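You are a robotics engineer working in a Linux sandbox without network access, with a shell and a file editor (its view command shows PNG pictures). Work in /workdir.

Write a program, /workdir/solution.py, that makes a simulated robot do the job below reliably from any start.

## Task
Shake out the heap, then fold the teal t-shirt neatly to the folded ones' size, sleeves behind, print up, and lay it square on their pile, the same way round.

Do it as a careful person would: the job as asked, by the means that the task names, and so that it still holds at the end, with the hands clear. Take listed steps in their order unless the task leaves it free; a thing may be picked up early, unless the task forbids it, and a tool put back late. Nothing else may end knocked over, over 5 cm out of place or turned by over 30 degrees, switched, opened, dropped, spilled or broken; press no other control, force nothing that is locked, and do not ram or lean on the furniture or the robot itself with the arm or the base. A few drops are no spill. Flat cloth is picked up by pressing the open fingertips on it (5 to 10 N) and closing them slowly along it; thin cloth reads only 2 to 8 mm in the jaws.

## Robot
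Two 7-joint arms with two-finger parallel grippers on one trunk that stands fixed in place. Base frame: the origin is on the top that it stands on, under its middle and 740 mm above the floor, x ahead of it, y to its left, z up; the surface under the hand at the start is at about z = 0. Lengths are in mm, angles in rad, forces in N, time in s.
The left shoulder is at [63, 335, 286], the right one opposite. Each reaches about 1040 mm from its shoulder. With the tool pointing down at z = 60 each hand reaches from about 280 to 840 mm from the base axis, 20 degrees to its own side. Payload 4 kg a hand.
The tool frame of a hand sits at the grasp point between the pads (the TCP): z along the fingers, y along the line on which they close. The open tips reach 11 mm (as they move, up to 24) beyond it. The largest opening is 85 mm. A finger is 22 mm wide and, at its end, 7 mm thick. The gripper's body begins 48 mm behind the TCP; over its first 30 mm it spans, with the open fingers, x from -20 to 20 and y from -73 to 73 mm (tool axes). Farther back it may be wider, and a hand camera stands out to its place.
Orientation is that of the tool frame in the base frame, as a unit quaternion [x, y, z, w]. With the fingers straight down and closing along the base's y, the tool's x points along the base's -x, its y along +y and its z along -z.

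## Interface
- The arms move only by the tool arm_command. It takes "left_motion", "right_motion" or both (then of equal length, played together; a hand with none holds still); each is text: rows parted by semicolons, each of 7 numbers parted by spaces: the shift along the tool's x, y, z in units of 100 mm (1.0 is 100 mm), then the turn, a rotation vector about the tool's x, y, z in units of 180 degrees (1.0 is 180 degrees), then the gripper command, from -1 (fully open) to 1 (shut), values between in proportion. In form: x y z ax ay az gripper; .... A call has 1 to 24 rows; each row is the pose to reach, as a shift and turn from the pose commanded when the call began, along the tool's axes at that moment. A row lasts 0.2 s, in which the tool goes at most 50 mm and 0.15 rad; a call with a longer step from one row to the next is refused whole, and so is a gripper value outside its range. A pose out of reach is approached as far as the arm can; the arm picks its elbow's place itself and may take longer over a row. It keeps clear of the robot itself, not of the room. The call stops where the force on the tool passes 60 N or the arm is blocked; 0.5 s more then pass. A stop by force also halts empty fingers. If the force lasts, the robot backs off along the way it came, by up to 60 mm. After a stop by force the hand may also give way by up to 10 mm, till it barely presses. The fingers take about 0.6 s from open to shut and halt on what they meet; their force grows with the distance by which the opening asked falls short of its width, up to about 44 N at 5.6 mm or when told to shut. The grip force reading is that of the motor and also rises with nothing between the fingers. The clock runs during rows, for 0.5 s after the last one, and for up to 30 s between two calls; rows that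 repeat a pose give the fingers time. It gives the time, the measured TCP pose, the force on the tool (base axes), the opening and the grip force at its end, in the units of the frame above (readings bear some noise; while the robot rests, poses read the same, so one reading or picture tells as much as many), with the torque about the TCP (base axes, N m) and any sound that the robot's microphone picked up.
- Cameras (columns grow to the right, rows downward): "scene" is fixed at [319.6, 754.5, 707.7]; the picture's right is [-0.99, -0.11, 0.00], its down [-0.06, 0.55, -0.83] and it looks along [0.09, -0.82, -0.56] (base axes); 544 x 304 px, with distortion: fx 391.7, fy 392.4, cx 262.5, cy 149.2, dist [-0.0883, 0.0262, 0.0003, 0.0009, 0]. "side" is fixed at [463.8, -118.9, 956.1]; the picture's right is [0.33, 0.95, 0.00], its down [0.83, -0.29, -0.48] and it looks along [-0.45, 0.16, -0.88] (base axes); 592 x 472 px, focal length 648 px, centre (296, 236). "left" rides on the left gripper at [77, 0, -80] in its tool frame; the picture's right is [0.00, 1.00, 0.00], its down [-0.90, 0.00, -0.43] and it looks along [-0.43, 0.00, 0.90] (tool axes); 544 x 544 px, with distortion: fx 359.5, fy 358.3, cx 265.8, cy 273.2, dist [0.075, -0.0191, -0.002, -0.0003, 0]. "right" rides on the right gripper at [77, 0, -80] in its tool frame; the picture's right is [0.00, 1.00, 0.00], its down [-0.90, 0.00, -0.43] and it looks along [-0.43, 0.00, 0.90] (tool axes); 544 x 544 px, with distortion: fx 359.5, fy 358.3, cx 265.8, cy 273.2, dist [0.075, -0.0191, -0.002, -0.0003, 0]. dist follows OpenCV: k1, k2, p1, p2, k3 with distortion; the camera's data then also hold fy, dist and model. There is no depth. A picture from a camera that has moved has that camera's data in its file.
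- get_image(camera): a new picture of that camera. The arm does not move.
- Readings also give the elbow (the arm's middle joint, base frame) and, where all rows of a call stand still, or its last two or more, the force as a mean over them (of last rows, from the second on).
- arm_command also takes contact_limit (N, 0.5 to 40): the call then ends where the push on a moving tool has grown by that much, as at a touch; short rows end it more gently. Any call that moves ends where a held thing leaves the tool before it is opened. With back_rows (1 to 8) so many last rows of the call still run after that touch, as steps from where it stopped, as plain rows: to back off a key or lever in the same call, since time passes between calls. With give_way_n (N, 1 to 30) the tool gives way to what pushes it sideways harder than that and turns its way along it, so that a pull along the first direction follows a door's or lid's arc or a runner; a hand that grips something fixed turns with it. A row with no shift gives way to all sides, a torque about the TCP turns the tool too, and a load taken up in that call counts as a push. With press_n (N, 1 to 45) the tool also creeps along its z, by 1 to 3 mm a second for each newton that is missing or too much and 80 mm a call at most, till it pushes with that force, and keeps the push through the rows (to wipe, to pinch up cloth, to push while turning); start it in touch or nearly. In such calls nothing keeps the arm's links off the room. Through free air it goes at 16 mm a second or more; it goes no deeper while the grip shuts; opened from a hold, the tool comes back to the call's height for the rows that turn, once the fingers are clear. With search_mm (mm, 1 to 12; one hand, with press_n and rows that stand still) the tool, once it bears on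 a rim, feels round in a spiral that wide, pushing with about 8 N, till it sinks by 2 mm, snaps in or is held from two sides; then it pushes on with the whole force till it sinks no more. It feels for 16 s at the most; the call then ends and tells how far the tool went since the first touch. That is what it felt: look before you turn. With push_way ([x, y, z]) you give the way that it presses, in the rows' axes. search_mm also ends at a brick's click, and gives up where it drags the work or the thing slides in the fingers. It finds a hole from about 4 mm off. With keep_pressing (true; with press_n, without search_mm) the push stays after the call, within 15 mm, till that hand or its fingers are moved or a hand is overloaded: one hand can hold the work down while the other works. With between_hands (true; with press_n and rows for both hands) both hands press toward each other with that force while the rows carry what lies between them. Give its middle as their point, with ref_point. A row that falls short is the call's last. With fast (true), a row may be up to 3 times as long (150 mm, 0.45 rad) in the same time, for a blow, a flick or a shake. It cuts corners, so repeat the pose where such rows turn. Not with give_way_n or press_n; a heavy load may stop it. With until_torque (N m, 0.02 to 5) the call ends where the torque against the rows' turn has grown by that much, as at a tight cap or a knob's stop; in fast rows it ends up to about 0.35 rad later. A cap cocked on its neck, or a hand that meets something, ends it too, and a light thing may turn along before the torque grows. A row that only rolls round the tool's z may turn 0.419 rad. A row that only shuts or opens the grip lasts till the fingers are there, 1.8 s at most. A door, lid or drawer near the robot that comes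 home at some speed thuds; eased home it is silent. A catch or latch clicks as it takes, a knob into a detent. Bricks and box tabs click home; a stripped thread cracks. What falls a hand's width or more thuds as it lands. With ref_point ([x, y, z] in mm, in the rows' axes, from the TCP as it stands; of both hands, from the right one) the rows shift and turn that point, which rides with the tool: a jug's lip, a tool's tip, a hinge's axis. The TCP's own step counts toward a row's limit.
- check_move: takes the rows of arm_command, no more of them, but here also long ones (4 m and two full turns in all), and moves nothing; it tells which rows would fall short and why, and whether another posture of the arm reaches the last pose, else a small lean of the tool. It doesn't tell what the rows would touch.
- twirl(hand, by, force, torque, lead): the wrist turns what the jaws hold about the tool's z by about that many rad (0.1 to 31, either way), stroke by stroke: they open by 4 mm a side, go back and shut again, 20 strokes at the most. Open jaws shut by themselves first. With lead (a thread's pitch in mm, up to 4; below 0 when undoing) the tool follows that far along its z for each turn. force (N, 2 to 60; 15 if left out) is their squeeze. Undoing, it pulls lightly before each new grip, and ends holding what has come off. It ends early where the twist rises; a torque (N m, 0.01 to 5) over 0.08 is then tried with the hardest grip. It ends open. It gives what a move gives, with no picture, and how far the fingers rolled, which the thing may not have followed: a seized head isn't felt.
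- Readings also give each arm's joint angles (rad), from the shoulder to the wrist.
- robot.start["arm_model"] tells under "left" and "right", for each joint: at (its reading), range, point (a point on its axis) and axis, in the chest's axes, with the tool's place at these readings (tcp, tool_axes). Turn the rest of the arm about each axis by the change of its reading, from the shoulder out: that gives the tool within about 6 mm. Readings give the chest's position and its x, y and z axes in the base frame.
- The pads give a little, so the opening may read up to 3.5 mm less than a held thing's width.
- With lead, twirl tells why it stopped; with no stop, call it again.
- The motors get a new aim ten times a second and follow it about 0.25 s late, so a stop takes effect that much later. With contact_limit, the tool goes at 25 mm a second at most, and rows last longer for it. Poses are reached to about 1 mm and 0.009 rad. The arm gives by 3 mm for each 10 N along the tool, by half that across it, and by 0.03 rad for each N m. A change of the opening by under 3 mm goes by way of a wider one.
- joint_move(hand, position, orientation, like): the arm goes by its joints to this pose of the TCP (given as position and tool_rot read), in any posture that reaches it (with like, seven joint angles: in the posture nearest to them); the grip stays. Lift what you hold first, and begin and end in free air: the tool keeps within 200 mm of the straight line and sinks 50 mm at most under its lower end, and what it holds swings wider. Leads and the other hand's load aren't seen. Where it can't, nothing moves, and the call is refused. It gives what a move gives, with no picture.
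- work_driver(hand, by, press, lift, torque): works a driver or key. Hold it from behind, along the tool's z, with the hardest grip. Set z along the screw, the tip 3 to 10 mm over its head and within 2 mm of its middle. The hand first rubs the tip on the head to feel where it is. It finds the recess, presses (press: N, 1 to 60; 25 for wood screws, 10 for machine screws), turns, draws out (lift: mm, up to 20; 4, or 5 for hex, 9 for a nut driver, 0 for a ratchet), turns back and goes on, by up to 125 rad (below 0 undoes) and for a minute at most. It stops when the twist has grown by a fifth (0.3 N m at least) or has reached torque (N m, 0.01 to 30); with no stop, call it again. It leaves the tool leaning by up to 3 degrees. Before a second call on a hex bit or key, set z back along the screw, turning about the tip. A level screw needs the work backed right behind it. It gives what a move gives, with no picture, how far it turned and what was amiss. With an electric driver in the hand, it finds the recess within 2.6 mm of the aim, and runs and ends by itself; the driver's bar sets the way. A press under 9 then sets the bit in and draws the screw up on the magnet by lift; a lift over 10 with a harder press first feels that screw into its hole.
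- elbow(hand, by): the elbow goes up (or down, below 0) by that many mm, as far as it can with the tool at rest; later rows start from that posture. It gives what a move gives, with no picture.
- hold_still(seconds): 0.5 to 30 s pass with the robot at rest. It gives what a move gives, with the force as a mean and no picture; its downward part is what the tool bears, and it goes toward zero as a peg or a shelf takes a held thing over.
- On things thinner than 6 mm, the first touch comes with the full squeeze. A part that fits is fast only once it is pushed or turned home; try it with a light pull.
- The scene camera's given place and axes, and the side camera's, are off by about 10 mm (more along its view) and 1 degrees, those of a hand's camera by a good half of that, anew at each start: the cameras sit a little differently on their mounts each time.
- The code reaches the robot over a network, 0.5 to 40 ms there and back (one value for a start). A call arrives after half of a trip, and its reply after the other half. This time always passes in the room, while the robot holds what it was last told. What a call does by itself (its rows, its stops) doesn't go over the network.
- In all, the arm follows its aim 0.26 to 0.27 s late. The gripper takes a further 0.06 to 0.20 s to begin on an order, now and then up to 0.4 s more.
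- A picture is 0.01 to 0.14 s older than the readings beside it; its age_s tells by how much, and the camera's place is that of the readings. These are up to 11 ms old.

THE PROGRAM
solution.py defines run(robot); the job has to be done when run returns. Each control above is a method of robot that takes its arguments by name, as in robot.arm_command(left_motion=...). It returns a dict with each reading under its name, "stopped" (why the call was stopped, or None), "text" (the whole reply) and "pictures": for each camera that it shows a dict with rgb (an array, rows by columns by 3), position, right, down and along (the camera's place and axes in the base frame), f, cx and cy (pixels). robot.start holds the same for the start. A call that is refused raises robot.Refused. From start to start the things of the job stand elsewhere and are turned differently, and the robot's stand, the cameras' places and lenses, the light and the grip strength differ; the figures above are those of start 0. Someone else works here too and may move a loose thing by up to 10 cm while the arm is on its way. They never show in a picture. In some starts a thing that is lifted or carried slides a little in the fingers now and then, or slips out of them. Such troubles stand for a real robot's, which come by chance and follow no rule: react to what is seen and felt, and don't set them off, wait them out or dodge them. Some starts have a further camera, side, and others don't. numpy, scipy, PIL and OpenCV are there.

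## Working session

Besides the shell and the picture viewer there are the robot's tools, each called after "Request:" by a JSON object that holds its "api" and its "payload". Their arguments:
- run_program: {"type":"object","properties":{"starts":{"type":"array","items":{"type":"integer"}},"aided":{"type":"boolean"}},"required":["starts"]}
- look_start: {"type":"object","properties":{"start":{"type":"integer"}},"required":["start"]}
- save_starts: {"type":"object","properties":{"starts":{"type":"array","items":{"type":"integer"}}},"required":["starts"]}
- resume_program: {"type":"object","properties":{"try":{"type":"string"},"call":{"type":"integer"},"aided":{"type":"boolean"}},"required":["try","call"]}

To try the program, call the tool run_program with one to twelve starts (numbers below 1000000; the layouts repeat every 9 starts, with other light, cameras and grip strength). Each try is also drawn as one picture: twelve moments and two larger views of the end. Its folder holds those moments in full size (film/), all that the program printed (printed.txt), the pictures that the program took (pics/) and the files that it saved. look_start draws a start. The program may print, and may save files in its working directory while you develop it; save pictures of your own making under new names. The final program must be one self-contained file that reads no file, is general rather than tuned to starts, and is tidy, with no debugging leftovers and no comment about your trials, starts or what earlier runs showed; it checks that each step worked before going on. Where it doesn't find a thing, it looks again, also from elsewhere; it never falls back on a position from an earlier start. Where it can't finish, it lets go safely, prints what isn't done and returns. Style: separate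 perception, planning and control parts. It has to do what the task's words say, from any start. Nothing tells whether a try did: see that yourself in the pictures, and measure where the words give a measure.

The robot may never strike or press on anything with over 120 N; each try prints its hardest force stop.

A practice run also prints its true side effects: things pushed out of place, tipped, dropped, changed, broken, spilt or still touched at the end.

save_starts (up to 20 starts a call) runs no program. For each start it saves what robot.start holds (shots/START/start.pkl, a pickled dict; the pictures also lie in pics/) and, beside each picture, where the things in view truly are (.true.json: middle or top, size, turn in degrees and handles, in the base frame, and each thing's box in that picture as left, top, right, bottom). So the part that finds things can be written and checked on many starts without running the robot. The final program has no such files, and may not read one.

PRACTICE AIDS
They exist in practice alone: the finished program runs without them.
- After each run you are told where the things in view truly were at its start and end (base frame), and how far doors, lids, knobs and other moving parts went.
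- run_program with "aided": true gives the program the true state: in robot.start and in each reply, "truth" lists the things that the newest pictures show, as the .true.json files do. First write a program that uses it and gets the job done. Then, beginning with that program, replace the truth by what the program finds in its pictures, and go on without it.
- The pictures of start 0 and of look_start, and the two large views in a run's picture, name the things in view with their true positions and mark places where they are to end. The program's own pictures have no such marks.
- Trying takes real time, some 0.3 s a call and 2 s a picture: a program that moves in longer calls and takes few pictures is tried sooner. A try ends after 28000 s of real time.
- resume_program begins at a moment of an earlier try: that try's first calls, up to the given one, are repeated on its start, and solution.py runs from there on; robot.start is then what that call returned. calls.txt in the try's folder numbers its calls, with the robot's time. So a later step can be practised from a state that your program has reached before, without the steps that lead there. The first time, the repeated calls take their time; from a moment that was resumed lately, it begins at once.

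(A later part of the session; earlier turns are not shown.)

```bash
cd /workdir && cat src/b_shirt.py src/c_arms.py
```

```text
# ------------------------------------------------------------------ perception: the shirt

# The shirt's cut as (along, aside) from the middle of its hem; the other half mirrors it.
CUT = {"hem": (0, 161), "armpit": (263, 161), "cuff": (250, 205), "sleeve": (345, 245),
       "shoulder": (397, 133), "collar": (437, 52), "nape": (422, 0)}
CUT_LENGTH = CUT["collar"][0]
CUT_FLOWER = np.array([CUT_LENGTH - FLOWER_FROM_NECK, 0])
WHOLE_FLOWER = 2000
CUT_ORIGIN = np.array([-500.0, -700.0])


def depth_map(mask, cell):
    """Distance from the mask's outline, positive inside."""
    inside, outside = (cv2.distanceTransform(part.astype(np.uint8), cv2.DIST_L2, 5) for part in (mask, ~mask))
    return cell * np.where(mask, inside - 0.5, 0.5 - outside)


def look_up(grid, origin, cell, points):
    return ndimage.map_coordinates(grid, np.moveaxis((points - origin) / cell, -1, 0), order=1, mode="nearest")


def draw_cut():
    half = np.array(list(CUT.values()), float)
    outline = (np.r_[half, half[::-1] * [1, -1]] - CUT_ORIGIN) / CELL
    return cv2.fillPoly(np.zeros((700, 700), np.uint8), [np.int32(outline[:, ::-1].round())], 1) > 0


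CUT_MASK = draw_cut()
CUT_AREA = CUT_MASK.sum() * CELL ** 2
CUT_DEPTH = depth_map(CUT_MASK, CELL)


def cut_depth(points):
    return look_up(CUT_DEPTH, CUT_ORIGIN, CELL, points)


@dataclass(eq=False)
class Corner:
    point: np.ndarray
    inward: np.ndarray
    angle: float


class Outline:
    """The shirt's silhouette on the table map, its corners, and what shows of its pink flower."""

    def __init__(self, mask, pink):
        self.mask = mask
        self.points = MAP_POINTS[mask]
        self.centre = self.points.mean(0)
        self.cover = len(self.points) * CELL ** 2 / CUT_AREA
        self.depths = depth_map(mask, CELL)
        self.flower_area = (pink & mask).sum() * CELL ** 2
        self.flower = MAP_POINTS[pink & mask].mean(0) if self.flower_area > 300 else None
        contours, _ = cv2.findContours(mask.astype(np.uint8), cv2.RETR_EXTERNAL, cv2.CHAIN_APPROX_NONE)
        ring = MAP_ORIGIN + CELL * max(contours, key=len)[:, 0, ::-1]
        ring = np.r_[ring, ring[:1]]
        run = np.r_[0, np.cumsum(np.linalg.norm(np.diff(ring, axis=0), axis=1))]
        self.edge = np.stack([np.interp(np.arange(0, run[-1], CELL), run, axis) for axis in ring.T], 1)
        self.span = 2 * cv2.minEnclosingCircle(self.edge.astype(np.float32))[1]
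        self.corners = self.find_corners()

    def depth(self, points):
        return look_up(self.depths, MAP_ORIGIN, CELL, np.atleast_2d(points))

    def find_corners(self, reach=15):
        legs = [np.roll(self.edge, step, 0) - self.edge for step in (reach, -reach)]
        back, ahead = (leg / np.maximum(np.linalg.norm(leg, axis=1, keepdims=True), 1e-6) for leg in legs)
        angles = np.degrees(np.arccos(np.clip((back * ahead).sum(1), -1, 1)))
        inward = (back + ahead) / np.maximum(np.linalg.norm(back + ahead, axis=1, keepdims=True), 1e-6)
        angles[self.depth(self.edge + 10 * inward) < 1] = 180
        angles = ndimage.gaussian_filter1d(angles, 1, mode="wrap")
        tips = (angles == ndimage.minimum_filter1d(angles, 2 * reach + 1, mode="wrap")) & (angles < 150)
        return [Corner(self.edge[k], inward[k], angles[k]) for k in np.flatnonzero(tips)]


def find_shirt(views, z):
    """The shirt's outline from one or more views, and the points where it may go on unseen."""
    teal = pink = seen = np.zeros(MAP_POINTS.shape[:2], bool)
    for view in views:
        colours, visible = view.top_view(z)
        teal = teal | is_teal(colours) & visible & ~seen
        pink = pink | is_pink(colours) & visible & ~seen
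        seen = seen | visible
    teal = largest_part(ndimage.binary_opening(teal))
    if teal.sum() * CELL ** 2 < 0.03 * CUT_AREA:
        return None, []
    pink = ndimage.binary_opening(pink, iterations=2) & ndimage.binary_closing(
        teal, np.ones((9, 9)), iterations=4)
    mask = largest_part(teal | ndimage.binary_dilation(pink, iterations=2))
    return Outline(mask, pink), MAP_POINTS[ndimage.binary_dilation(mask) & ~seen]


def hem_misfit(outline, frame):
    """How unlike a hem the stretch of outline across the frame's start is: a hem has no notch, two
    parallel sides lead from it to a wider part, and any print lies in line with its middle."""
    ends = [frame.point(0, side * frame.width / 2) for side in (1, -1)]
    edge = np.abs(outline.depth(np.linspace(*ends, 21)[2:-2]))
    steps = np.arange(20, 151, 10)[:, None]
    sides = min(sum(np.abs(outline.depth(end + steps * heading(frame.angle + skew))).mean() for end in ends)
                for skew in range(-18, 19, 6))
    along, aside = frame.local(outline.points).T
    bulge = np.abs(aside[along < 120]).max() - frame.width / 2
    flower = CUT_FLOWER if outline.flower is None else frame.local(outline.flower)
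    misplaced = max(abs(flower[1]) - 50, 0) + max(150 - flower[0], 0)
    if edge.max() > 60:
        return np.inf
    return 8 * (edge.max() - edge.mean()) + 2 * sides + bulge + misplaced - 0.3 * np.ptp(aside) - 300 * outline.cover


def find_hem(outline):
    """If both corners of the hem show: a frame that starts midway between them and points to the neck."""
    frames = [Box((first.point + second.point) / 2, bearing(across(second.point - first.point)), 0,
                  distance(first.point, second.point)) for first, second in itertools.permutations(outline.corners, 2)]
    rated = [(hem_misfit(outline, frame), frame) for frame in frames
             if 220 < frame.width < 360 and frame.local(outline.centre)[0] > 0]
    misfit, frame = min(rated, key=lambda pair: pair[0], default=(np.inf, None))
    return frame if misfit < -150 else None


def hem_corner(outline, hem, side):
    return min(outline.corners, key=lambda corner: distance(corner.point, hem.point(0, side * hem.width / 2)))


def are_square(corners):
    """Whether two corners look like the hem's own, and not like the ends of a crease."""
    sharper, blunter = sorted(corner.angle for corner in corners)
    return blunter < min(121, sharper + 30)


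def sleeve_corner(outline, hem, side):
    """The most outlying corner on one side of the upper part, or None."""
    spots = [(hem.local(corner.point) * [1, side], corner) for corner in outline.corners]
    rated = [(aside + 0.3 * along - 0.3 * corner.angle, corner) for (along, aside), corner in spots
             if along > 180 and aside > 100]
    return max(rated, key=lambda pair: pair[0], default=(0, None))[1]


def print_is_up(outline, hem):
    """Whether the print side is up at the hem; None where the chest is folded over and hides it.
    A flower that shows only in part is taken to be on a fold."""
    if outline.flower_area > WHOLE_FLOWER:
        return True
    return False if outline.flower is not None or hem.local(outline.points)[:, 0].max() > 345 else None


def side_profile(outline, frame, side):
    """How far the silhouette reaches to one side of the frame, from the hem up to the shoulder."""
    along, aside = frame.local(outline.points).T
    return np.array([np.max(side * aside[np.abs(along - level) < 12], initial=0) for level in range(25, 390, 24)])


def body_frame(outline, hem):
    """If the neck lies toward the robot and no corner of the hem is turned in: the shirt's frame,
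    which starts in the middle of the hem. Otherwise None."""
    if hem is None or abs(wrap(hem.angle - 180)) > 15:
        return None
    angle = bearing(outline.centre - hem.centre)
    body = fit_box(outline.mask & (hem.local(MAP_POINTS)[..., 0] < 235), angle)
    frame = Box(body.point(-body.length / 2), angle, 0, body.width)
    corners = [frame.point(0, side * frame.width / 2) for side in (1, -1)]
    return frame if outline.depth(corners).min() > -22 else None


def lies_ready(outline, frame):
    """Whether the shirt lies spread out flat in its frame, print down."""
    needed = [frame.point(along, side * aside) for side in (1, -1) for along, aside in (
        (20, 0), (25, 70), (35, 135), (100, 140), (200, 142), (345, 145), (370, 115), (400, 52), (398, 0))]
    stray = cut_depth(frame.local(outline.points)).min()
    return outline.cover > 0.82 and outline.flower is None and outline.depth(needed).min() > -2 and stray > -30


def neat_box(outline, angle, length, width):
    """The silhouette's box if the shirt fills it and it has about this size; otherwise None."""
    box = fit_box(outline.mask, angle)
    filled = outline.cover * CUT_AREA / (box.length * box.width)
    stray = np.abs(box.local(outline.points)[:, 1]).max() - box.width / 2
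    fits = abs(box.length - length) < 0.11 * length and abs(box.width - width) < 0.125 * width
    return box if fits and filled > 0.86 and stray < 20 else None


def find_package(outline, pile):
    """If the shirt lies folded like those on the pile, print up: its box, pointing to the neck."""
    if outline.flower_area > WHOLE_FLOWER:
        for near in (pile.angle - 10, pile.angle - 70):
            box = neat_box(outline, side_direction(outline.mask, near), pile.length + 5, pile.width + 5)
            if box and distance(box.flower(), outline.flower) < 26:
                return box
    return None


# ------------------------------------------------------------------ planning: arms

FRONT_WALL, RIGHT_WALL = 728, -432
SHELF_EDGE = np.array([515, 685])
POLE = np.array([[20, 0, 50, 60], [-20, 0, 170, 35], [-60, 0, 290, 35], [-100, 0, 410, 35]])
HAND_BALLS = np.array([[0, 0, -10, 20], [0, 28, -65, 30], [0, -28, -65, 30], [0, 0, -125, 45],
                       [0, 0, -190, 45], [0, 0, -250, 48], [0, 0, -310, 50],
                       [80, 0, -88, 22], [62, 0, -175, 32]])
FINGER_REACH = 24
ELBOW_BALL, ELBOW_BULGE = 9, 48
ELBOW_EASY_Y, ELBOW_LAST_Y = -275, -315
ELBOW_Y = {"left": 335, "right": -225}


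def pose(point, z, yaw=-180, lean=(0, 0), opening=0):
    return np.array([point[0], point[1], z, yaw, lean[0], lean[1], opening], float)


def tool_axes(poses):
    flat = np.radians(np.reshape(poses, (-1, 7)))
    zero = np.zeros(len(flat))
    tilt = Rotation.from_rotvec(np.c_[-flat[:, 5], flat[:, 4], zero])
    turn = Rotation.from_rotvec(np.c_[zero, zero, flat[:, 3]])
    axes = (tilt * turn).as_matrix() @ np.diag([-1.0, 1.0, -1.0])
    return axes.reshape(np.shape(poses)[:-1] + (3, 3))


def tips_at(point, z, yaw, lean, opening=0):
    """The pose that puts the fingertips at this point and height."""
    result = pose(point, z, yaw, lean, opening)
    result[:3] -= FINGER_REACH * tool_axes(result)[:, 2]
    return result


def fingertips(at):
    return at[:3] + FINGER_REACH * tool_axes(at)[:, 2]


def shifted(start, shift, opening=None):
    result = np.array(start, float)
    result[:3] += shift
    if opening is not None:
        result[6] = opening
    return result


def legs(routes, first, end=None):
    return {hand: route[first:end] for hand, route in routes.items()}


def subdivide(routes, step, turn):
    """Fills in the hands' routes (arrays [..., waypoint, 7]) in step with each other."""
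    spans = {hand: np.diff(route, axis=-2) for hand, route in routes.items()}
    sizes = [np.maximum(np.linalg.norm(span[..., :3], axis=-1) / step,
                        np.linalg.norm(span[..., 3:6], axis=-1) / turn) for span in spans.values()]
    counts = np.max([size.reshape(-1, size.shape[-1]).max(0) for size in sizes], axis=0)
    counts = np.maximum(np.ceil(counts), 1).astype(int)
    leg = np.repeat(np.arange(len(counts)), counts)
    part = np.concatenate([np.arange(1, n + 1) / n for n in counts])[:, None]
    return {hand: routes[hand][..., leg, :] + part * spans[hand][..., leg, :] for hand in routes}


class Arm:
    """Kinematics of one arm, for many postures at once; its body is a chain of balls."""

    def __init__(self, model, chest):
        self.rest = np.array(model["at"])
        self.limits = np.array(model["range"]).T
        self.points = np.array(model["point"]) + chest
        self.axes = np.array(model["axis"]) / np.linalg.norm(model["axis"], axis=1)[:, None]
        self.skews = np.array([np.cross(np.eye(3), axis) for axis in self.axes])
        self.tcp = np.array(model["tcp"]) + chest
        self.tool = np.array(model["tool_axes"]).T
        self.radii = np.r_[[50] * 3, [48] * 6, [52], [44] * 3, HAND_BALLS[:, 3]]
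        self.bulge = ELBOW_BULGE * (np.arange(len(self.radii)) == ELBOW_BALL)

    def forward(self, joints):
        turn = np.tile(np.eye(3), (len(joints), 1, 1))
        shift = np.zeros((len(joints), 3))
        points, axes = [], []
        for k, angle in enumerate((joints - self.rest).T[:, :, None, None]):
            points.append(turn @ self.points[k] + shift)
            axes.append(turn @ self.axes[k])
            skew = self.skews[k]
            turn = turn @ (np.eye(3) + np.sin(angle) * skew + (1 - np.cos(angle)) * (skew @ skew))
            shift = points[k] - turn @ self.points[k]
        return turn @ self.tcp + shift, turn @ self.tool, np.stack(points, 1), np.stack(axes, 1)

    def solve(self, joints, poses, rounds):
        """The nearest postures that reach the poses, and by how much they miss them."""
        wanted = tool_axes(poses)
        for left in range(rounds, -1, -1):
            tcp, tool, points, axes = self.forward(joints)
            twist = np.cross(tool, wanted, axis=1).sum(2) / 2
            error = np.c_[(poses[:, :3] - tcp) / 300, twist]
            if left:
                rates = np.concatenate([np.cross(axes, tcp[:, None] - points) / 300, axes], 2)
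                gram = rates.transpose(0, 2, 1) @ rates + 1e-3 * np.eye(6)
                change = (rates @ np.linalg.solve(gram, error[..., None]))[..., 0]
                change /= np.maximum(1, np.abs(change).max(1, keepdims=True) / 0.4)
                joints = np.clip(joints + change, self.limits[0] + 0.04, self.limits[1] - 0.04)
        return joints, 300 * np.linalg.norm(error, axis=1)

    def balls(self, joints):
        tcp, tool, points, _ = self.forward(joints)
        shoulder, elbow, wrist = (points[:, None, k] for k in (1, 3, 5))
        return np.concatenate([
            shoulder * [1, 1, 0] + np.array([50, 130, 210])[:, None] * [0, 0, 1],
            shoulder + np.linspace(0, 1, 7)[:, None] * (elbow - shoulder),
            elbow + np.linspace(0.25, 0.75, 3)[:, None] * (wrist - elbow),
            tcp[:, None] + HAND_BALLS[:, :3] @ tool.transpose(0, 2, 1)], 1)

    def follow(self, joints, paths, fixtures):
        """Balls along each path [option, step, 7], and each path's least clearance from the room
        and from the fixtures, which are balls too."""
        joints = np.tile(joints, (len(paths), 1))
        balls, reached = [], np.ones(len(paths), bool)
        for poses in paths.transpose(1, 0, 2):
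            joints, miss = self.solve(joints, poses, 3)
            reached &= miss < 6
            balls.append(self.balls(joints))
        balls = np.stack(balls, 1)
        shelf = np.linalg.norm(np.maximum(SHELF_EDGE - balls[..., ::2], 0), axis=-1)
        fixed = (np.linalg.norm(balls[..., None, :] - fixtures[:, :3], axis=-1) - fixtures[:, 3]).min(-1)
        room = np.min([FRONT_WALL - balls[..., 0], balls[..., 1] - RIGHT_WALL - self.bulge, shelf, fixed], 0)
        own = (np.linalg.norm(balls[:, :, 13:, None] - balls[:, :, None, :7], axis=-1)
               - self.radii[13:, None] - self.radii[:7]).min((1, 2, 3))
        clearance = np.minimum((room - self.radii).min((1, 2)), own)
        return balls, np.where(reached, clearance, -np.inf)

    def posture(self, target, elbow_y):
        """The posture for a pose in which the elbow stands on top, as near to this y as it can."""
        wrist = target[:3] + tool_axes(target) @ HAND_BALLS[6, :3]
        base = np.radians(bearing(wrist - self.points[1])) * self.axes[0, 2]
        seeds = np.array([[base + swivel, 0.4, -swivel, 1.6, 0, 1.1, 0] for swivel in np.linspace(-1, 1, 21)])
        joints, miss = self.solve(seeds, np.tile(target, (len(seeds), 1)), 30)
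        return joints[np.argmin(np.abs(self.forward(joints)[2][:, 3, 1] - elbow_y) + 20 * miss)]


class RoutePlanner:
    """Picks, out of several ways to do a move, the cheapest that keeps both arms clear."""

    def __init__(self, start):
        chest = np.array(start["chest position"], float)
        self.arms = {hand: Arm(start["arm_model"][hand], chest) for hand in HANDS}

    def choose(self, joints, poses, options):
        """options: for each moving hand a list of (cost, waypoints). Yields (cost, routes): first the
        cheapest pair, then others that keep the arms ever farther apart."""
        length = len(next(iter(options.values()))[0][1])
        offered = {hand: options.get(hand, [(0, [poses[hand]] * length)]) for hand in HANDS}
        routes = {hand: np.array([[poses[hand], *way] for _, way in offered[hand]]) for hand in HANDS}
        paths = subdivide(routes, 50, 17)
        balls, ranked = {}, {}
        for hand, other in (HANDS, HANDS[::-1]):
            column = np.c_[self.arms[other].balls(joints[other][None])[0, :4], [55] * 4]
            balls[hand], clear = self.arms[hand].follow(joints[hand], paths[hand], np.r_[POLE, column])
            elbow_out = np.maximum(ELBOW_EASY_Y - balls[hand][:, :, ELBOW_BALL, 1].min(1), 0)
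            costs = np.array([cost for cost, _ in offered[hand]]) + self.crowding(clear) + 0.4 * elbow_out
            ranked[hand] = [(costs[k], k) for k in np.flatnonzero(clear > 0)]
        pairs = sorted((cost_l + cost_r, i, j) for cost_l, i in ranked["left"] for cost_r, j in ranked["right"])
        reach = self.arms["left"].radii[:, None] + self.arms["right"].radii

        @functools.cache
        def gap(i, j):
            return (np.linalg.norm(balls["left"][i][:, :, None] - balls["right"][j][:, None], axis=-1) - reach).min()

        for margin in range(5, 40, 6):
            best = None
            for cost, i, j in pairs:
                if best and best[0] <= cost:
                    break
                if gap(i, j) > margin:
                    best = min(best or (np.inf,), (cost + self.crowding(gap(i, j) - 5), i, j))
            if best is None:
                return
            picks = dict(zip(HANDS, best[1:]))
            yield best[0], {hand: routes[hand][picks[hand], 1:] for hand in options}
            pairs = [pair for pair in pairs if pair[1:] != best[1:]]

    @staticmethod
    def crowding(clearance):
        return 1.5 * np.clip(25 - clearance, 0, 25)
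```

```bash
cd /workdir && cat src/d_plan.py
```

```text
# ------------------------------------------------------------------ planning: moves

UP = np.array([0, 0, 1.0])
PINCH_OPENING, BRUSH_OPENING = 30, 46
PARKED = pose((440, -105), 280, opening=PINCH_OPENING)
WORK_MIDDLE = np.array([410, 110])
HANG_X, HANG_Z = 360, 480
LAY_END_X = 588
WIDEST_HOLD = 540
PILE_PADDING = 9
TOW_INSET, RUN_UP = 14, 190
FOLD_ROLL = 15
HALF_FOLD_LIFT, HEM_SLIDE, HALF_FOLD_HEM_X = 175, 75, 480


@dataclass
class Grip:
    """A place to pinch: the jaws close along the axis, or turned from it by one of the turns."""
    point: np.ndarray
    axis: float
    top: float = 2
    turns: tuple = (0,)


def camera_over(point, height, yaw=-180):
    """The pose in which the hand camera looks down on the point from this height."""
    result = pose(point, height, yaw, 15 * heading(yaw), 85)
    result[:3] -= tool_axes(result) @ [77, 0, -80]
    return result


def round_trip(point):
    """Poses from which the hand camera sees the point from three sides."""
    return [pose(point + (140, -45), 430, -260, opening=85), pose(point + (140, 35), 430, -100, opening=85),
            pose(point + (50, 35), 270, -180, (-12, 0), 85)]


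def pinch_poses(grip):
    """(cost, pose just over the cloth) for every way of taking a grip; both tips land together."""
    for turn, half_turns in itertools.product(grip.turns, range(-2, 3)):
        yaw = wrap(grip.axis + turn - 90, 180) + 180 * half_turns
        for lean in (0, 10, -10, 18, -18, 26, -26) if -320 < yaw < -40 else ():
            cost = 0.5 * abs(turn) + 0.6 * abs(lean) + 0.03 * abs(yaw + 170)
            yield cost, tips_at(grip.point, grip.top + 10, yaw, lean * heading(yaw), PINCH_OPENING)


def backed_off(start, by, opening=None):
    return shifted(start, -by * tool_axes(start)[:, 2], opening)


def pick_and_carry(grip, carries):
    """Routes that come down on the grip and go on by each of carries(pose), with their costs."""
    return [(cost + extra, [backed_off(at, 80), at, *way])
            for cost, at in pinch_poses(grip) for extra, way in carries(at)]


def hold_middle(spread):
    return max(WORK_MIDDLE[1], spread / 2 - 45)


def lift_options(grips):
    """Both hands take their grips and raise them side by side, the left hand to the left."""
    line = grips["left"].point - grips["right"].point
    spread, turn = np.linalg.norm(line), wrap(90 - bearing(line))

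    def lift(side):
        def carries(at):
            yaw = np.clip(at[3] + turn, -280, -80)
            hanging = pose((HANG_X, hold_middle(spread) + side * spread / 2), HANG_Z, yaw)
            yield 0.3 * abs(yaw - at[3] - turn), [shifted(at, 70 * UP, 0), hanging]
        return carries

    return {hand: pick_and_carry(grips[hand], lift(side)) for hand, side in SIDES.items()}


def lay_options(held, first_x, hanging):
    """The shirt, which hangs down by this much, touches down near the robot and is drawn out away
    from it. In the last three waypoints the opened fingers brush the edge that they held flat."""
    spread = held["left"][1] - held["right"][1]
    options = {}
    for hand, side in SIDES.items():
        y, yaw = hold_middle(spread) + side * spread / 2, held[hand][3]
        options[hand] = [(0.3 * (abs(aside) - back), [
            pose((first_x, y), HANG_Z + 5, yaw, (0, aside)),
            pose((first_x + 15, y), hanging, yaw, (0, aside)),
            pose((0.5 * (first_x + LAY_END_X), y), hanging / 2, yaw),
            tips_at((LAY_END_X - 50, y), 30, yaw, (back, 0)),
            tips_at((LAY_END_X, y), 9, yaw, (back, 0)),
            *(tips_at((LAY_END_X + ahead, y), z - 0.45 * back, yaw, (back, 0), BRUSH_OPENING)
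              for ahead, z in ((-4, 3), (30, 3), (55, 13)))])
            for aside, back in itertools.product({0, 12, -12 * side}, (0, -10, -20))]
    return options


def toss_options(grip):
    """The left hand alone takes a grip and raises the shirt clear of the table."""
    def carries(at):
        yield 0, [shifted(at, 130 * UP, 0), pose((400, 110), 400, -180, (-20, 0)),
                  pose((430, 110), 570, -180, (-45, 0))]
    return {"left": pick_and_carry(grip, carries)}


def trail_options():
    """The shirt that hangs from the left hand is drawn out in a line across the table."""
    return {"left": [(0, [pose((430, first_y), 480, -180, (-35, 0)), pose((430, 230), 170, -180, (-10, 0)),
                          tips_at((430, 410), 10, -180, (0, 0))]) for first_y in (-40, 0, 40)]}


def set_down_options(poses, holding):
    """Hands that still hold cloth lower it over the free middle of the table; the others give way."""
    options = {}
    for hand, side in SIDES.items():
        start = poses[hand]
        if hand in holding:
            ends = [pose(start[:2] + share * (WORK_MIDDLE - start[:2]), 90, start[3]) for share in (1, 0.7, 0.4, 0)]
        else:
            ends = [shifted(start, (0, side * away, 0)) for away in (0, 80, 160)]
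        options[hand] = [(10 * rank, [shifted(end, max(start[2] - end[2], 0) / 2 * UP), end])
                         for rank, end in enumerate(ends)]
    return options


def fold_options(grips, ends, rises, top, draw=0, lift=0):
    """Each hand draws its grip back and up, carries it over in an arch and sets it down at its end.
    It turns along with the cloth as far as it can, so that the edge in its jaws falls forward and
    lies flat. The last waypoint takes the empty hand away."""
    def arch(hand):
        ahead = bearing(ends[hand] - grips[hand].point)

        def carries(at):
            start = shifted(at, np.r_[-draw * heading(ahead), lift - 10], 0)
            for forward, aside in itertools.product((36, 30, 24, 12, 0, -18), (0, 15, -15)):
                lean = forward * heading(ahead) + aside * heading(ahead + 90)
                end = tips_at(ends[hand], top + 6 + 0.3 * abs(forward), at[3], lean)
                way = [shifted(start + (end - start) * (1 - np.cos(angle)) / 2, rises[hand] * np.sin(angle) * UP)
                       for angle in np.linspace(0, np.pi, 9)[not lift:]]
                yield 0.8 * (36 - forward) + 0.4 * abs(aside), [*way, backed_off(end, 60, PINCH_OPENING)]
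        return carries

    return {hand: pick_and_carry(grips[hand], arch(hand)) for hand in HANDS}


def tow_course(start, angle, pile, top, short):
    """(place, height, neck direction) for the folded edge on its way round to the pile's neck end
    and straight onto the pile, where it stops short of home by that much. It goes high while the
    trailing end climbs the pile's edge, lest that drag the top shirt along."""
    end = TOW_INSET + short - pile.length / 2
    along, aside = pile.local(start)
    if abs(aside) < 70:
        lane = np.linspace(along, end, 4)
        return [(start, top + 25, angle), (pile.point(lane[1], aside / 3), top + 35, pile.angle),
                (pile.point(lane[2]), top + 30, pile.angle), (pile.point(end), top + 16, pile.angle)]
    entry = pile.point(RUN_UP, -50)
    turned = min(angle, -60)
    return [(start + 10 * heading(angle + 150), 55, angle - 5),
            (start + (entry - start) * (0, 0.3), 85, 0.25 * angle + 0.75 * turned),
            (start + (entry - start) * (0.6, 0.7), 90, turned),
            (entry, top + 70, pile.angle - 55),
            (pile.point(RUN_UP - 30, 15), top + 90, pile.angle - 20),
            (pile.point(RUN_UP - 100, 5), top + 130, pile.angle),
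            (pile.point(max(end + 40, 5), -0.1 * short), top + 100, pile.angle),
            (pile.point(end, -0.1 * short), top + 16, pile.angle)]


def tow_options(grips, package, pile, top, short):
    """Both hands tow the folded shirt by its folded edge. Its far end trails, which keeps the folds
    shut. In the last two waypoints the right hand goes away empty while the left holds on."""
    spots = {hand: package.local(grip.point) for hand, grip in grips.items()}
    middle = package.point(np.mean([along for along, _ in spots.values()]))
    course = tow_course(middle, package.angle, pile, top, short)
    shares = np.linspace(0, 1, len(course))
    leans = {"left": ([(0, 0), (15, 0), (10, 15)], [size * heading(pile.angle + 90) for size in (0, 12, 24)]),
             "right": ([size * heading(way) for size in (42, 50, 58) for way in (-105, -85)],
                       [size * heading(way) for size in (25, 37, 48) for way in (-55, -30, -5)])}

    def tow(hand):
        aside = spots[hand][1]

        def carries(at):
            for far, last in itertools.product(*leans[hand]) if abs(wrap(at[3] - package.angle + 90)) < 60 else ():
                lean = np.array([np.interp(shares, (0, 0.35, 0.62, 0.9), ends)
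                                 for ends in np.transpose([at[4:6], far, far, last])]).T
                way = [tips_at(place + aside * heading(angle + 90), z, at[3] + wrap(angle - package.angle), tilt)
                       for (place, z, angle), tilt in zip(course, lean)]
                away = tips_at(pile.point(110, 1.5 * aside), top + 140, way[-1][3], far, PINCH_OPENING)
                rest = [backed_off(way[-1], 55, PINCH_OPENING), away] if hand == "right" else [way[-1]] * 2
                yield 0.3 * np.linalg.norm([far, last], axis=1).sum(), [*way, *rest]
        return carries

    return {hand: pick_and_carry(grip, tow(hand)) for hand, grip in grips.items()}


def home_options(held, aside, pile, top):
    """The left hand, which holds the folded edge that far aside of its middle, draws it to the
    pile's end; then it goes away empty."""
    ends = [tips_at(pile.point(TOW_INSET - pile.length / 2, aside), top + 16, held[3], lean * heading(pile.angle + 90))
            for lean in (0, 12, 24, 33)]
    return {"left": [(distance(end[4:6], held[4:6]), [
        end, backed_off(end, 55, PINCH_OPENING), pose(pile.point(110, 70), top + 170, end[3], opening=PINCH_OPENING)])
        for end in ends]}


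# ------------------------------------------------------------------ planning: where to take hold

def both_ways(first, second):
    return [{"left": first, "right": second}, {"left": second, "right": first}]


def tip_grip(corner, axis, deeper):
    """A grip with both fingertips on the cloth of a corner."""
    return Grip(corner.point + (24 + deeper) * corner.inward, axis, 6, (0, 30, -30, 60, -60, 90))


def pair_grips(outline, pair, deeper):
    """Grips on two corners. Where an edge runs between them the jaws close across it and close
    to it, so that it stands up between them and comes to lie flat either way up."""
    grips = []
    for corner, other in (pair, pair[::-1]):
        line = bearing(other.point - corner.point)
        off_line = wrap(bearing(corner.inward) - line)
        inward = heading(line + 90 * np.sign(off_line))
        probes = corner.point + 19 * heading(line) + np.arange(20, -20, -1)[:, None] * inward
        outside = outline.depth(probes) < 0
        if 65 < corner.angle < 125 and abs(abs(off_line) - corner.angle / 2) < 25 and outside[-1] > outside[0]:
            edge = probes[outside.argmax()]
            grips.append(Grip(edge + (15 + deeper) * inward, bearing(inward), 2, (0, 20, -20, 40, -40)))
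        else:
            grips.append(tip_grip(corner, line + 90, deeper))
    return grips


def were_held(corners, last_ends):
    return [any(distance(corner.point, end) < 70 for end in last_ends) for corner in corners]


def promise(outline, pair, last_ends):
    """Sharp corners far apart are likely true corners; cloth on both sides of them hangs folded.
    Best is an uncreased corner that was just held, with one that hung from it by an edge's length."""
    first, second = pair
    span, held = distance(first.point, second.point), were_held(pair, last_ends)
    if sum(held) == 1:
        upper, lower = pair if held[0] else pair[::-1]
        return 1000 + upper.point[0] - lower.point[0] - abs(span - 310) - 2 * lower.angle - abs(upper.angle - 95)
    share = np.mean((outline.points - first.point) @ across(second.point - first.point) > 0)
    return span - 1.5 * (first.angle + second.angle) - 150 * (min(share, 1 - share) + sum(held))


def ways_by_face(outline, pair, print_up, deeper):
    """The ways to share two corners between the hands, by whether the print may come to lie up."""
    ways = both_ways(*pair_grips(outline, pair, deeper))
    if print_up is None:
        return {"up": ways, "down": ways}
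    left, right = (ways[0][hand].point for hand in HANDS)
    turns_over = (outline.centre - right) @ across(left - right) < 0
    down, up = ways if turns_over == print_up else ways[::-1]
    return {"up": [up], "down": [down]}


def opening_holds(outline, hem, last_ends, deeper):
    """Two-handed holds that should open the shirt further, the most promising first, as (whether it
    is on the hem, ways to share its grips between the hands). The goal is a hold on the hem that
    lays the print down. A hold on the sleeves lets a creased hem fall open; a hold on one side
    brings the hem round to where either hand can take either corner."""
    if hem:
        corners = [hem_corner(outline, hem, side) for side in (1, -1)]
        sleeves = [sleeve_corner(outline, hem, side) for side in (1, -1)]
        sides = list(zip(corners, sleeves))
        print_up = print_is_up(outline, hem)
        for pairs, face in (([corners] if are_square(corners) else [], "down"), ([sleeves], "up"), (sides, "down"),
                            (sides, "up"), ([sleeves], "down"), ([corners], "down"), ([corners], "up")):
            fresh = [pair for pair in pairs if all(pair) and not all(were_held(pair, last_ends))]
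            ways = [way for pair in fresh for way in ways_by_face(outline, pair, print_up, deeper)[face]]
            yield corners in pairs, ways
    pairs = [(a, b) for a, b in itertools.combinations(outline.corners, 2) if distance(a.point, b.point) > 190]
    for pair in sorted(pairs, key=lambda pair: -promise(outline, pair, last_ends))[:6]:
        for face in ("down", "up"):
            yield False, ways_by_face(outline, pair, outline.flower_area > WHOLE_FLOWER, deeper)[face]


def over_pile(point, pile):
    return (np.abs(pile.local(point)) < np.array([pile.length, pile.width]) / 2 + 20).all()


def lone_grips(outline, deeper, floor):
    """Single grips: the sharpest and most outlying corner first, the middle of the cloth last."""
    ranked = sorted(outline.corners, key=lambda corner: corner.angle - 0.5 * distance(corner.point, outline.centre))
    middle = Grip(outline.points[outline.depth(outline.points).argmax()], 0, floor + 15, (0, 45, -45, 90))
    return [*(tip_grip(corner, bearing(corner.inward), 3 * deeper) for corner in ranked), middle]


def edge_grip(outline, near, inward, inset, top):
    """A grip across the silhouette's edge where that passes this point."""
    probes = near + np.arange(-45, 46)[:, None] * heading(inward)
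    inside = np.min([outline.depth(probes + aside * heading(inward + 90)) for aside in (-6, 6)], 0) > 0
    if inside[0] or not inside.any():
        raise Trouble("an edge of the shirt is not in its place")
    return Grip(probes[inside.argmax()] + inset * heading(inward), inward, top)


def side_grips(outline, frame, side, deeper):
    """Grips on one side edge of the flat shirt: at the hem and far out on the sleeve."""
    along, aside = frame.local(outline.points).T
    depth, nearer_hem = (outline.depth(outline.points - back * heading(frame.angle)) - deeper for back in (0, 7))
    scores = (np.where((depth > 15) & (nearer_hem > 14), side * aside - 0.7 * along, -np.inf),
              np.where((depth > 14) & (along > 320) & (along < 380), side * aside + 0.3 * along, -np.inf))
    return [Grip(outline.points[score.argmax()], frame.angle - 90 * side, top, turns)
            for score, top, turns in zip(scores, (2, 4), ((0, 20, -20), (0, 20, -20, 40, -40)))]


def end_grips(outline, box, end, spread, inset, top, off_middle=0):
    """Grips side by side on the box's front (1) or back (-1) end, whichever faces the robot."""
    inward = box.angle + 90 + 90 * end
    return {hand: edge_grip(outline, box.point(end * (box.length / 2 - 10), off_middle - end * side * spread / 2),
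                            inward, inset, top) for hand, side in SIDES.items()}


def side_fold_choices(outline, frame, side, creases, deeper):
    """Ways to fold one side in. creases: how far from the frame's middle the fold is to run, at
    the hem and at the sleeve."""
    grips = side_grips(outline, frame, side, deeper)
    spots = [frame.local(grip.point) for grip in grips]
    ends = [frame.point(along, side * (2 * crease + FOLD_ROLL) - aside)
            for (along, aside), crease in zip(spots, creases)]
    rises = [0.37 * distance(grip.point, end) for grip, end in zip(grips, ends)]
    return [[fold_options(*way, 4) for way in zip(both_ways(*grips), both_ways(*ends), both_ways(*rises))]]


def half_fold_choices(outline, strip, length, deeper):
    """Ways to fold the strip's neck end over its hem, so that it gets this length. The neck end is
    first drawn back and lifted; the hem slides after it, which leaves the hands room to turn."""
    grips = end_grips(outline, strip, 1, strip.width - 38, 19 + deeper, 6)
    spots = {hand: strip.local(grip.point) for hand, grip in grips.items()}
    needed = np.clip(strip.point(-strip.length / 2)[0] - HALF_FOLD_HEM_X - HEM_SLIDE, 0, 80)
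    for turns, draw in (((0, 20, -20), needed), ((0, 20, -20), 0), ((35, 50), 0)):
        grips["left"].turns = turns
        ends = {hand: strip.point(strip.length - along - 2 * length - FOLD_ROLL + draw + HEM_SLIDE, aside)
                for hand, (along, aside) in spots.items()}
        yield [fold_options(grips, ends, dict.fromkeys(HANDS, 40), 16, draw, HALF_FOLD_LIFT)]


def tow_choices(outline, package, pile, top, deeper):
    """Ways to tow the folded shirt, first those that the right hand can follow all the way. The more
    is left for the left hand alone, the nearer to the middle it takes hold."""
    under = top if over_pile(package.point(-package.length / 2), pile) else 0
    for short, spread in ((0, 130), (15, 130), (30, 110), (45, 105), (60, 105), (80, 105), (100, 130)):
        grips = end_grips(outline, package, -1, spread, 17 + deeper, under + 14, spread / 2 - 65)
        yield [tow_options(grips, package, pile, top, short)]
```

```bash
cd /workdir && cat src/e_control.py
```

```text
# ------------------------------------------------------------------ control

FIRM_GRIP = 16


class Hands:
    """Moves the two hands along routes of poses and checks that they got there."""

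    def __init__(self, robot):
        self.robot = robot
        self.reading = robot.start
        self.planner = RoutePlanner(robot.start)
        self.aim = {hand: pose((0, 0), 0, opening=self.width(hand)) for hand in HANDS}

    def position(self, hand):
        return np.array(self.reading[hand + "_position"], float)

    def axes(self, hand):
        return Rotation.from_quat(self.reading[hand + "_tool_rot"]).as_matrix()

    def width(self, hand):
        return self.reading[hand + "_gripper_width"]

    def pose(self, hand):
        """The measured pose, with the opening last asked for."""
        axes, aim = self.axes(hand), self.aim[hand]
        up = -axes[:, 2]
        lean = heading(bearing(up)) * np.degrees(np.arccos(min(up[2], 1)))
        left_over = tool_axes(pose((0, 0), 0, aim[3], lean)).T @ axes
        yaw = aim[3] - bearing(left_over[:, 0])
        return pose(self.position(hand), self.position(hand)[2], yaw, lean, aim[6])

    def plan(self, options):
        """(cost, routes) of the best options that the robot confirms it can follow, or None."""
        joints = {hand: np.array(self.reading[hand + "_joint angles"]) for hand in HANDS}
        plans = self.planner.choose(joints, {hand: self.pose(hand) for hand in HANDS}, options)
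        return next((plan for plan in plans if self.can_follow(plan[1])), None)

    def can_follow(self, routes):
        paths = subdivide({hand: np.array([self.pose(hand), *route]) for hand, route in routes.items()}, 250, 50)
        count = len(next(iter(paths.values())))
        kept = np.linspace(0, count - 1, min(count, 24)).round().astype(int)
        try:
            verdict = self.robot.check_move(**self.motions({hand: path[kept] for hand, path in paths.items()}))["text"]
        except self.robot.Refused:
            return True
        return all(float(miss) < 8 for miss in re.findall(r"short by ([\d.]+) mm", verdict))

    def motions(self, paths):
        return {hand + "_motion": self.rows(hand, poses) for hand, poses in paths.items()}

    def rows(self, hand, poses):
        axes = self.axes(hand)
        shifts = (poses[:, :3] - self.position(hand)) @ axes / 100
        turns = Rotation.from_matrix(axes.T @ tool_axes(poses)).as_rotvec() / np.pi
        grips = np.clip(1 - 2 * poses[:, 6] / 85, -1, 1)
        return "; ".join(" ".join(f"{value:.5f}" for value in row) for row in np.c_[shifts, turns, grips])

    def play(self, paths, **options):
        """Plays one pose a row; gives why the robot stopped early, if it did."""
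        for first in range(0, len(next(iter(paths.values()))), 24):
            part = {hand: np.array(path[first:first + 24]) for hand, path in paths.items()}
            try:
                self.reading = self.robot.arm_command(**self.motions(part), **options)
            except self.robot.Refused as refusal:
                return str(refusal)
            self.aim.update({hand: poses[-1] for hand, poses in part.items()})
            if self.reading["stopped"]:
                return self.reading["stopped"]
            if not options.keys() & {"press_n", "contact_limit"}:
                for hand in part:
                    if distance(self.position(hand), self.aim[hand][:3]) > 15:
                        return f"the {hand} hand fell short"
        return None

    def travel(self, routes, step=45, **options):
        routes = {hand: np.array([self.pose(hand), *route]) for hand, route in routes.items()}
        if step > 50:
            options["fast"] = True
        return self.play(subdivide(routes, step, min(step / 6, 20)), **options)

    def move(self, routes, step=45):
        stopped = self.travel(routes, step)
        if stopped:
            raise Trouble(stopped)

    def take_posture(self, hand, target):
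        """Goes to a pose by the joints, which also puts the elbow on top; tells whether it could."""
        try:
            self.reading = self.robot.joint_move(
                hand=hand, position=target[:3].tolist(),
                orientation=Rotation.from_matrix(tool_axes(target)).as_quat().tolist(),
                like=self.planner.arms[hand].posture(target, ELBOW_Y[hand]).tolist())
        except self.robot.Refused:
            return False
        self.aim[hand] = np.r_[target[:6], self.aim[hand][6]]
        return not self.reading["stopped"]

    def mend_posture(self, hand):
        """Brings back an elbow that has wandered, with the hand staying where it is."""
        if abs(self.reading[hand + "_elbow"][1] - ELBOW_Y[hand]) > 45:
            self.take_posture(hand, self.aim[hand])

    def picture(self):
        return self.robot.get_image(camera="left")["pictures"]["left"]

    def go(self, targets):
        """Takes empty hands to their targets, together or one ahead of the other."""
        options = {}
        for hand, target in targets.items():
            start = self.pose(hand)
            raised = shifted(start, max(target[2] - start[2], 0) * UP)
            level = shifted(target, (start[2] - target[2]) * UP)
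            outward = shifted(start, (max(330 - start[0], 0), 0, 40))
            options[hand] = [(cost, [via, target]) for cost, via in (
                (0, (start + target) / 2), (5, start), (5, target), (8, raised), (8, level), (8, outward))]
        plan = self.plan(options)
        if plan is None or self.travel(plan[1], 110):
            held_up = [hand for hand in targets if not self.take_posture(hand, targets[hand])]
            if not all(self.take_posture(hand, targets[hand]) for hand in held_up):
                raise Trouble("the arms found no way")

    def pinch(self, routes):
        """Comes down on the cloth, presses on it and closes the jaws; checks that they hold cloth."""
        if self.travel({hand: [route[0], route[0], backed_off(route[1], 45)] for hand, route in routes.items()}, 110):
            raise Missed("a hand did not get to the cloth")
        self.travel(legs(routes, 1, 2), contact_limit=4)
        openings = np.r_[[1] * 5, np.linspace(0.8, 0, 5), 0, 0]
        paths = {hand: [shifted(self.pose(hand), 0.3 * (k % 2) * self.axes(hand)[:, 0], share * route[1][6])
                        for k, share in enumerate(openings)] for hand, route in routes.items()}
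        self.play(paths, press_n=6.5)
        self.squeeze(routes)
        if not self.holding(routes, 1.25):
            self.release(routes)
            raise Missed("a pinch caught no cloth")

    def squeeze(self, hands):
        """Jaws that halted on the table before they were shut are told to shut anew."""
        for _ in range(2):
            weak = [hand for hand in hands if self.reading[hand + "_grip_force"] < FIRM_GRIP]
            if weak:
                self.play({hand: [shifted(self.pose(hand), 0, opening) for opening in (3, 0, 0)] for hand in weak})

    def holding(self, hands, least=0.6):
        return all(least < self.width(hand) < 20 for hand in hands)

    def carry(self, routes, step=45):
        self.move(routes, step)
        if not self.holding(routes):
            raise Trouble("the cloth slipped out of the jaws")

    def open(self, hands, opening=PINCH_OPENING):
        self.play({hand: [shifted(self.pose(hand), 0.4 * row * UP, opening) for row in range(1, 5)]
                   for hand in hands})

    def retreat(self, hands, by=80):
        self.move({hand: [backed_off(self.pose(hand), by)] for hand in hands})

    def release(self, hands, retreat=80):
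        self.open(hands)
        self.retreat(hands, retreat)

    def leave(self, routes):
        self.open(routes)
        self.travel(routes)

    def stretch(self, widest):
        """Draws the hands apart until the cloth between them is taut."""
        extra = (widest - distance(self.position("left"), self.position("right"))) / 2
        if extra > 3:
            self.travel({hand: [shifted(self.pose(hand), (0, side * extra, 0))] for hand, side in SIDES.items()},
                        4, contact_limit=2.2)
            self.carry({hand: [shifted(self.pose(hand), (0, -3 * side, 0))] for hand, side in SIDES.items()})

    def shake(self, hands, stroke):
        beats = (1, 1, -1, -1) * 3 + (0,)
        paths = {hand: [shifted(self.pose(hand), beat * stroke) for beat in beats] for hand in hands}
        stopped = self.play(paths, fast=True)
        if stopped or not self.holding(hands):
            raise Trouble(stopped or "the cloth slipped out of the jaws")
```

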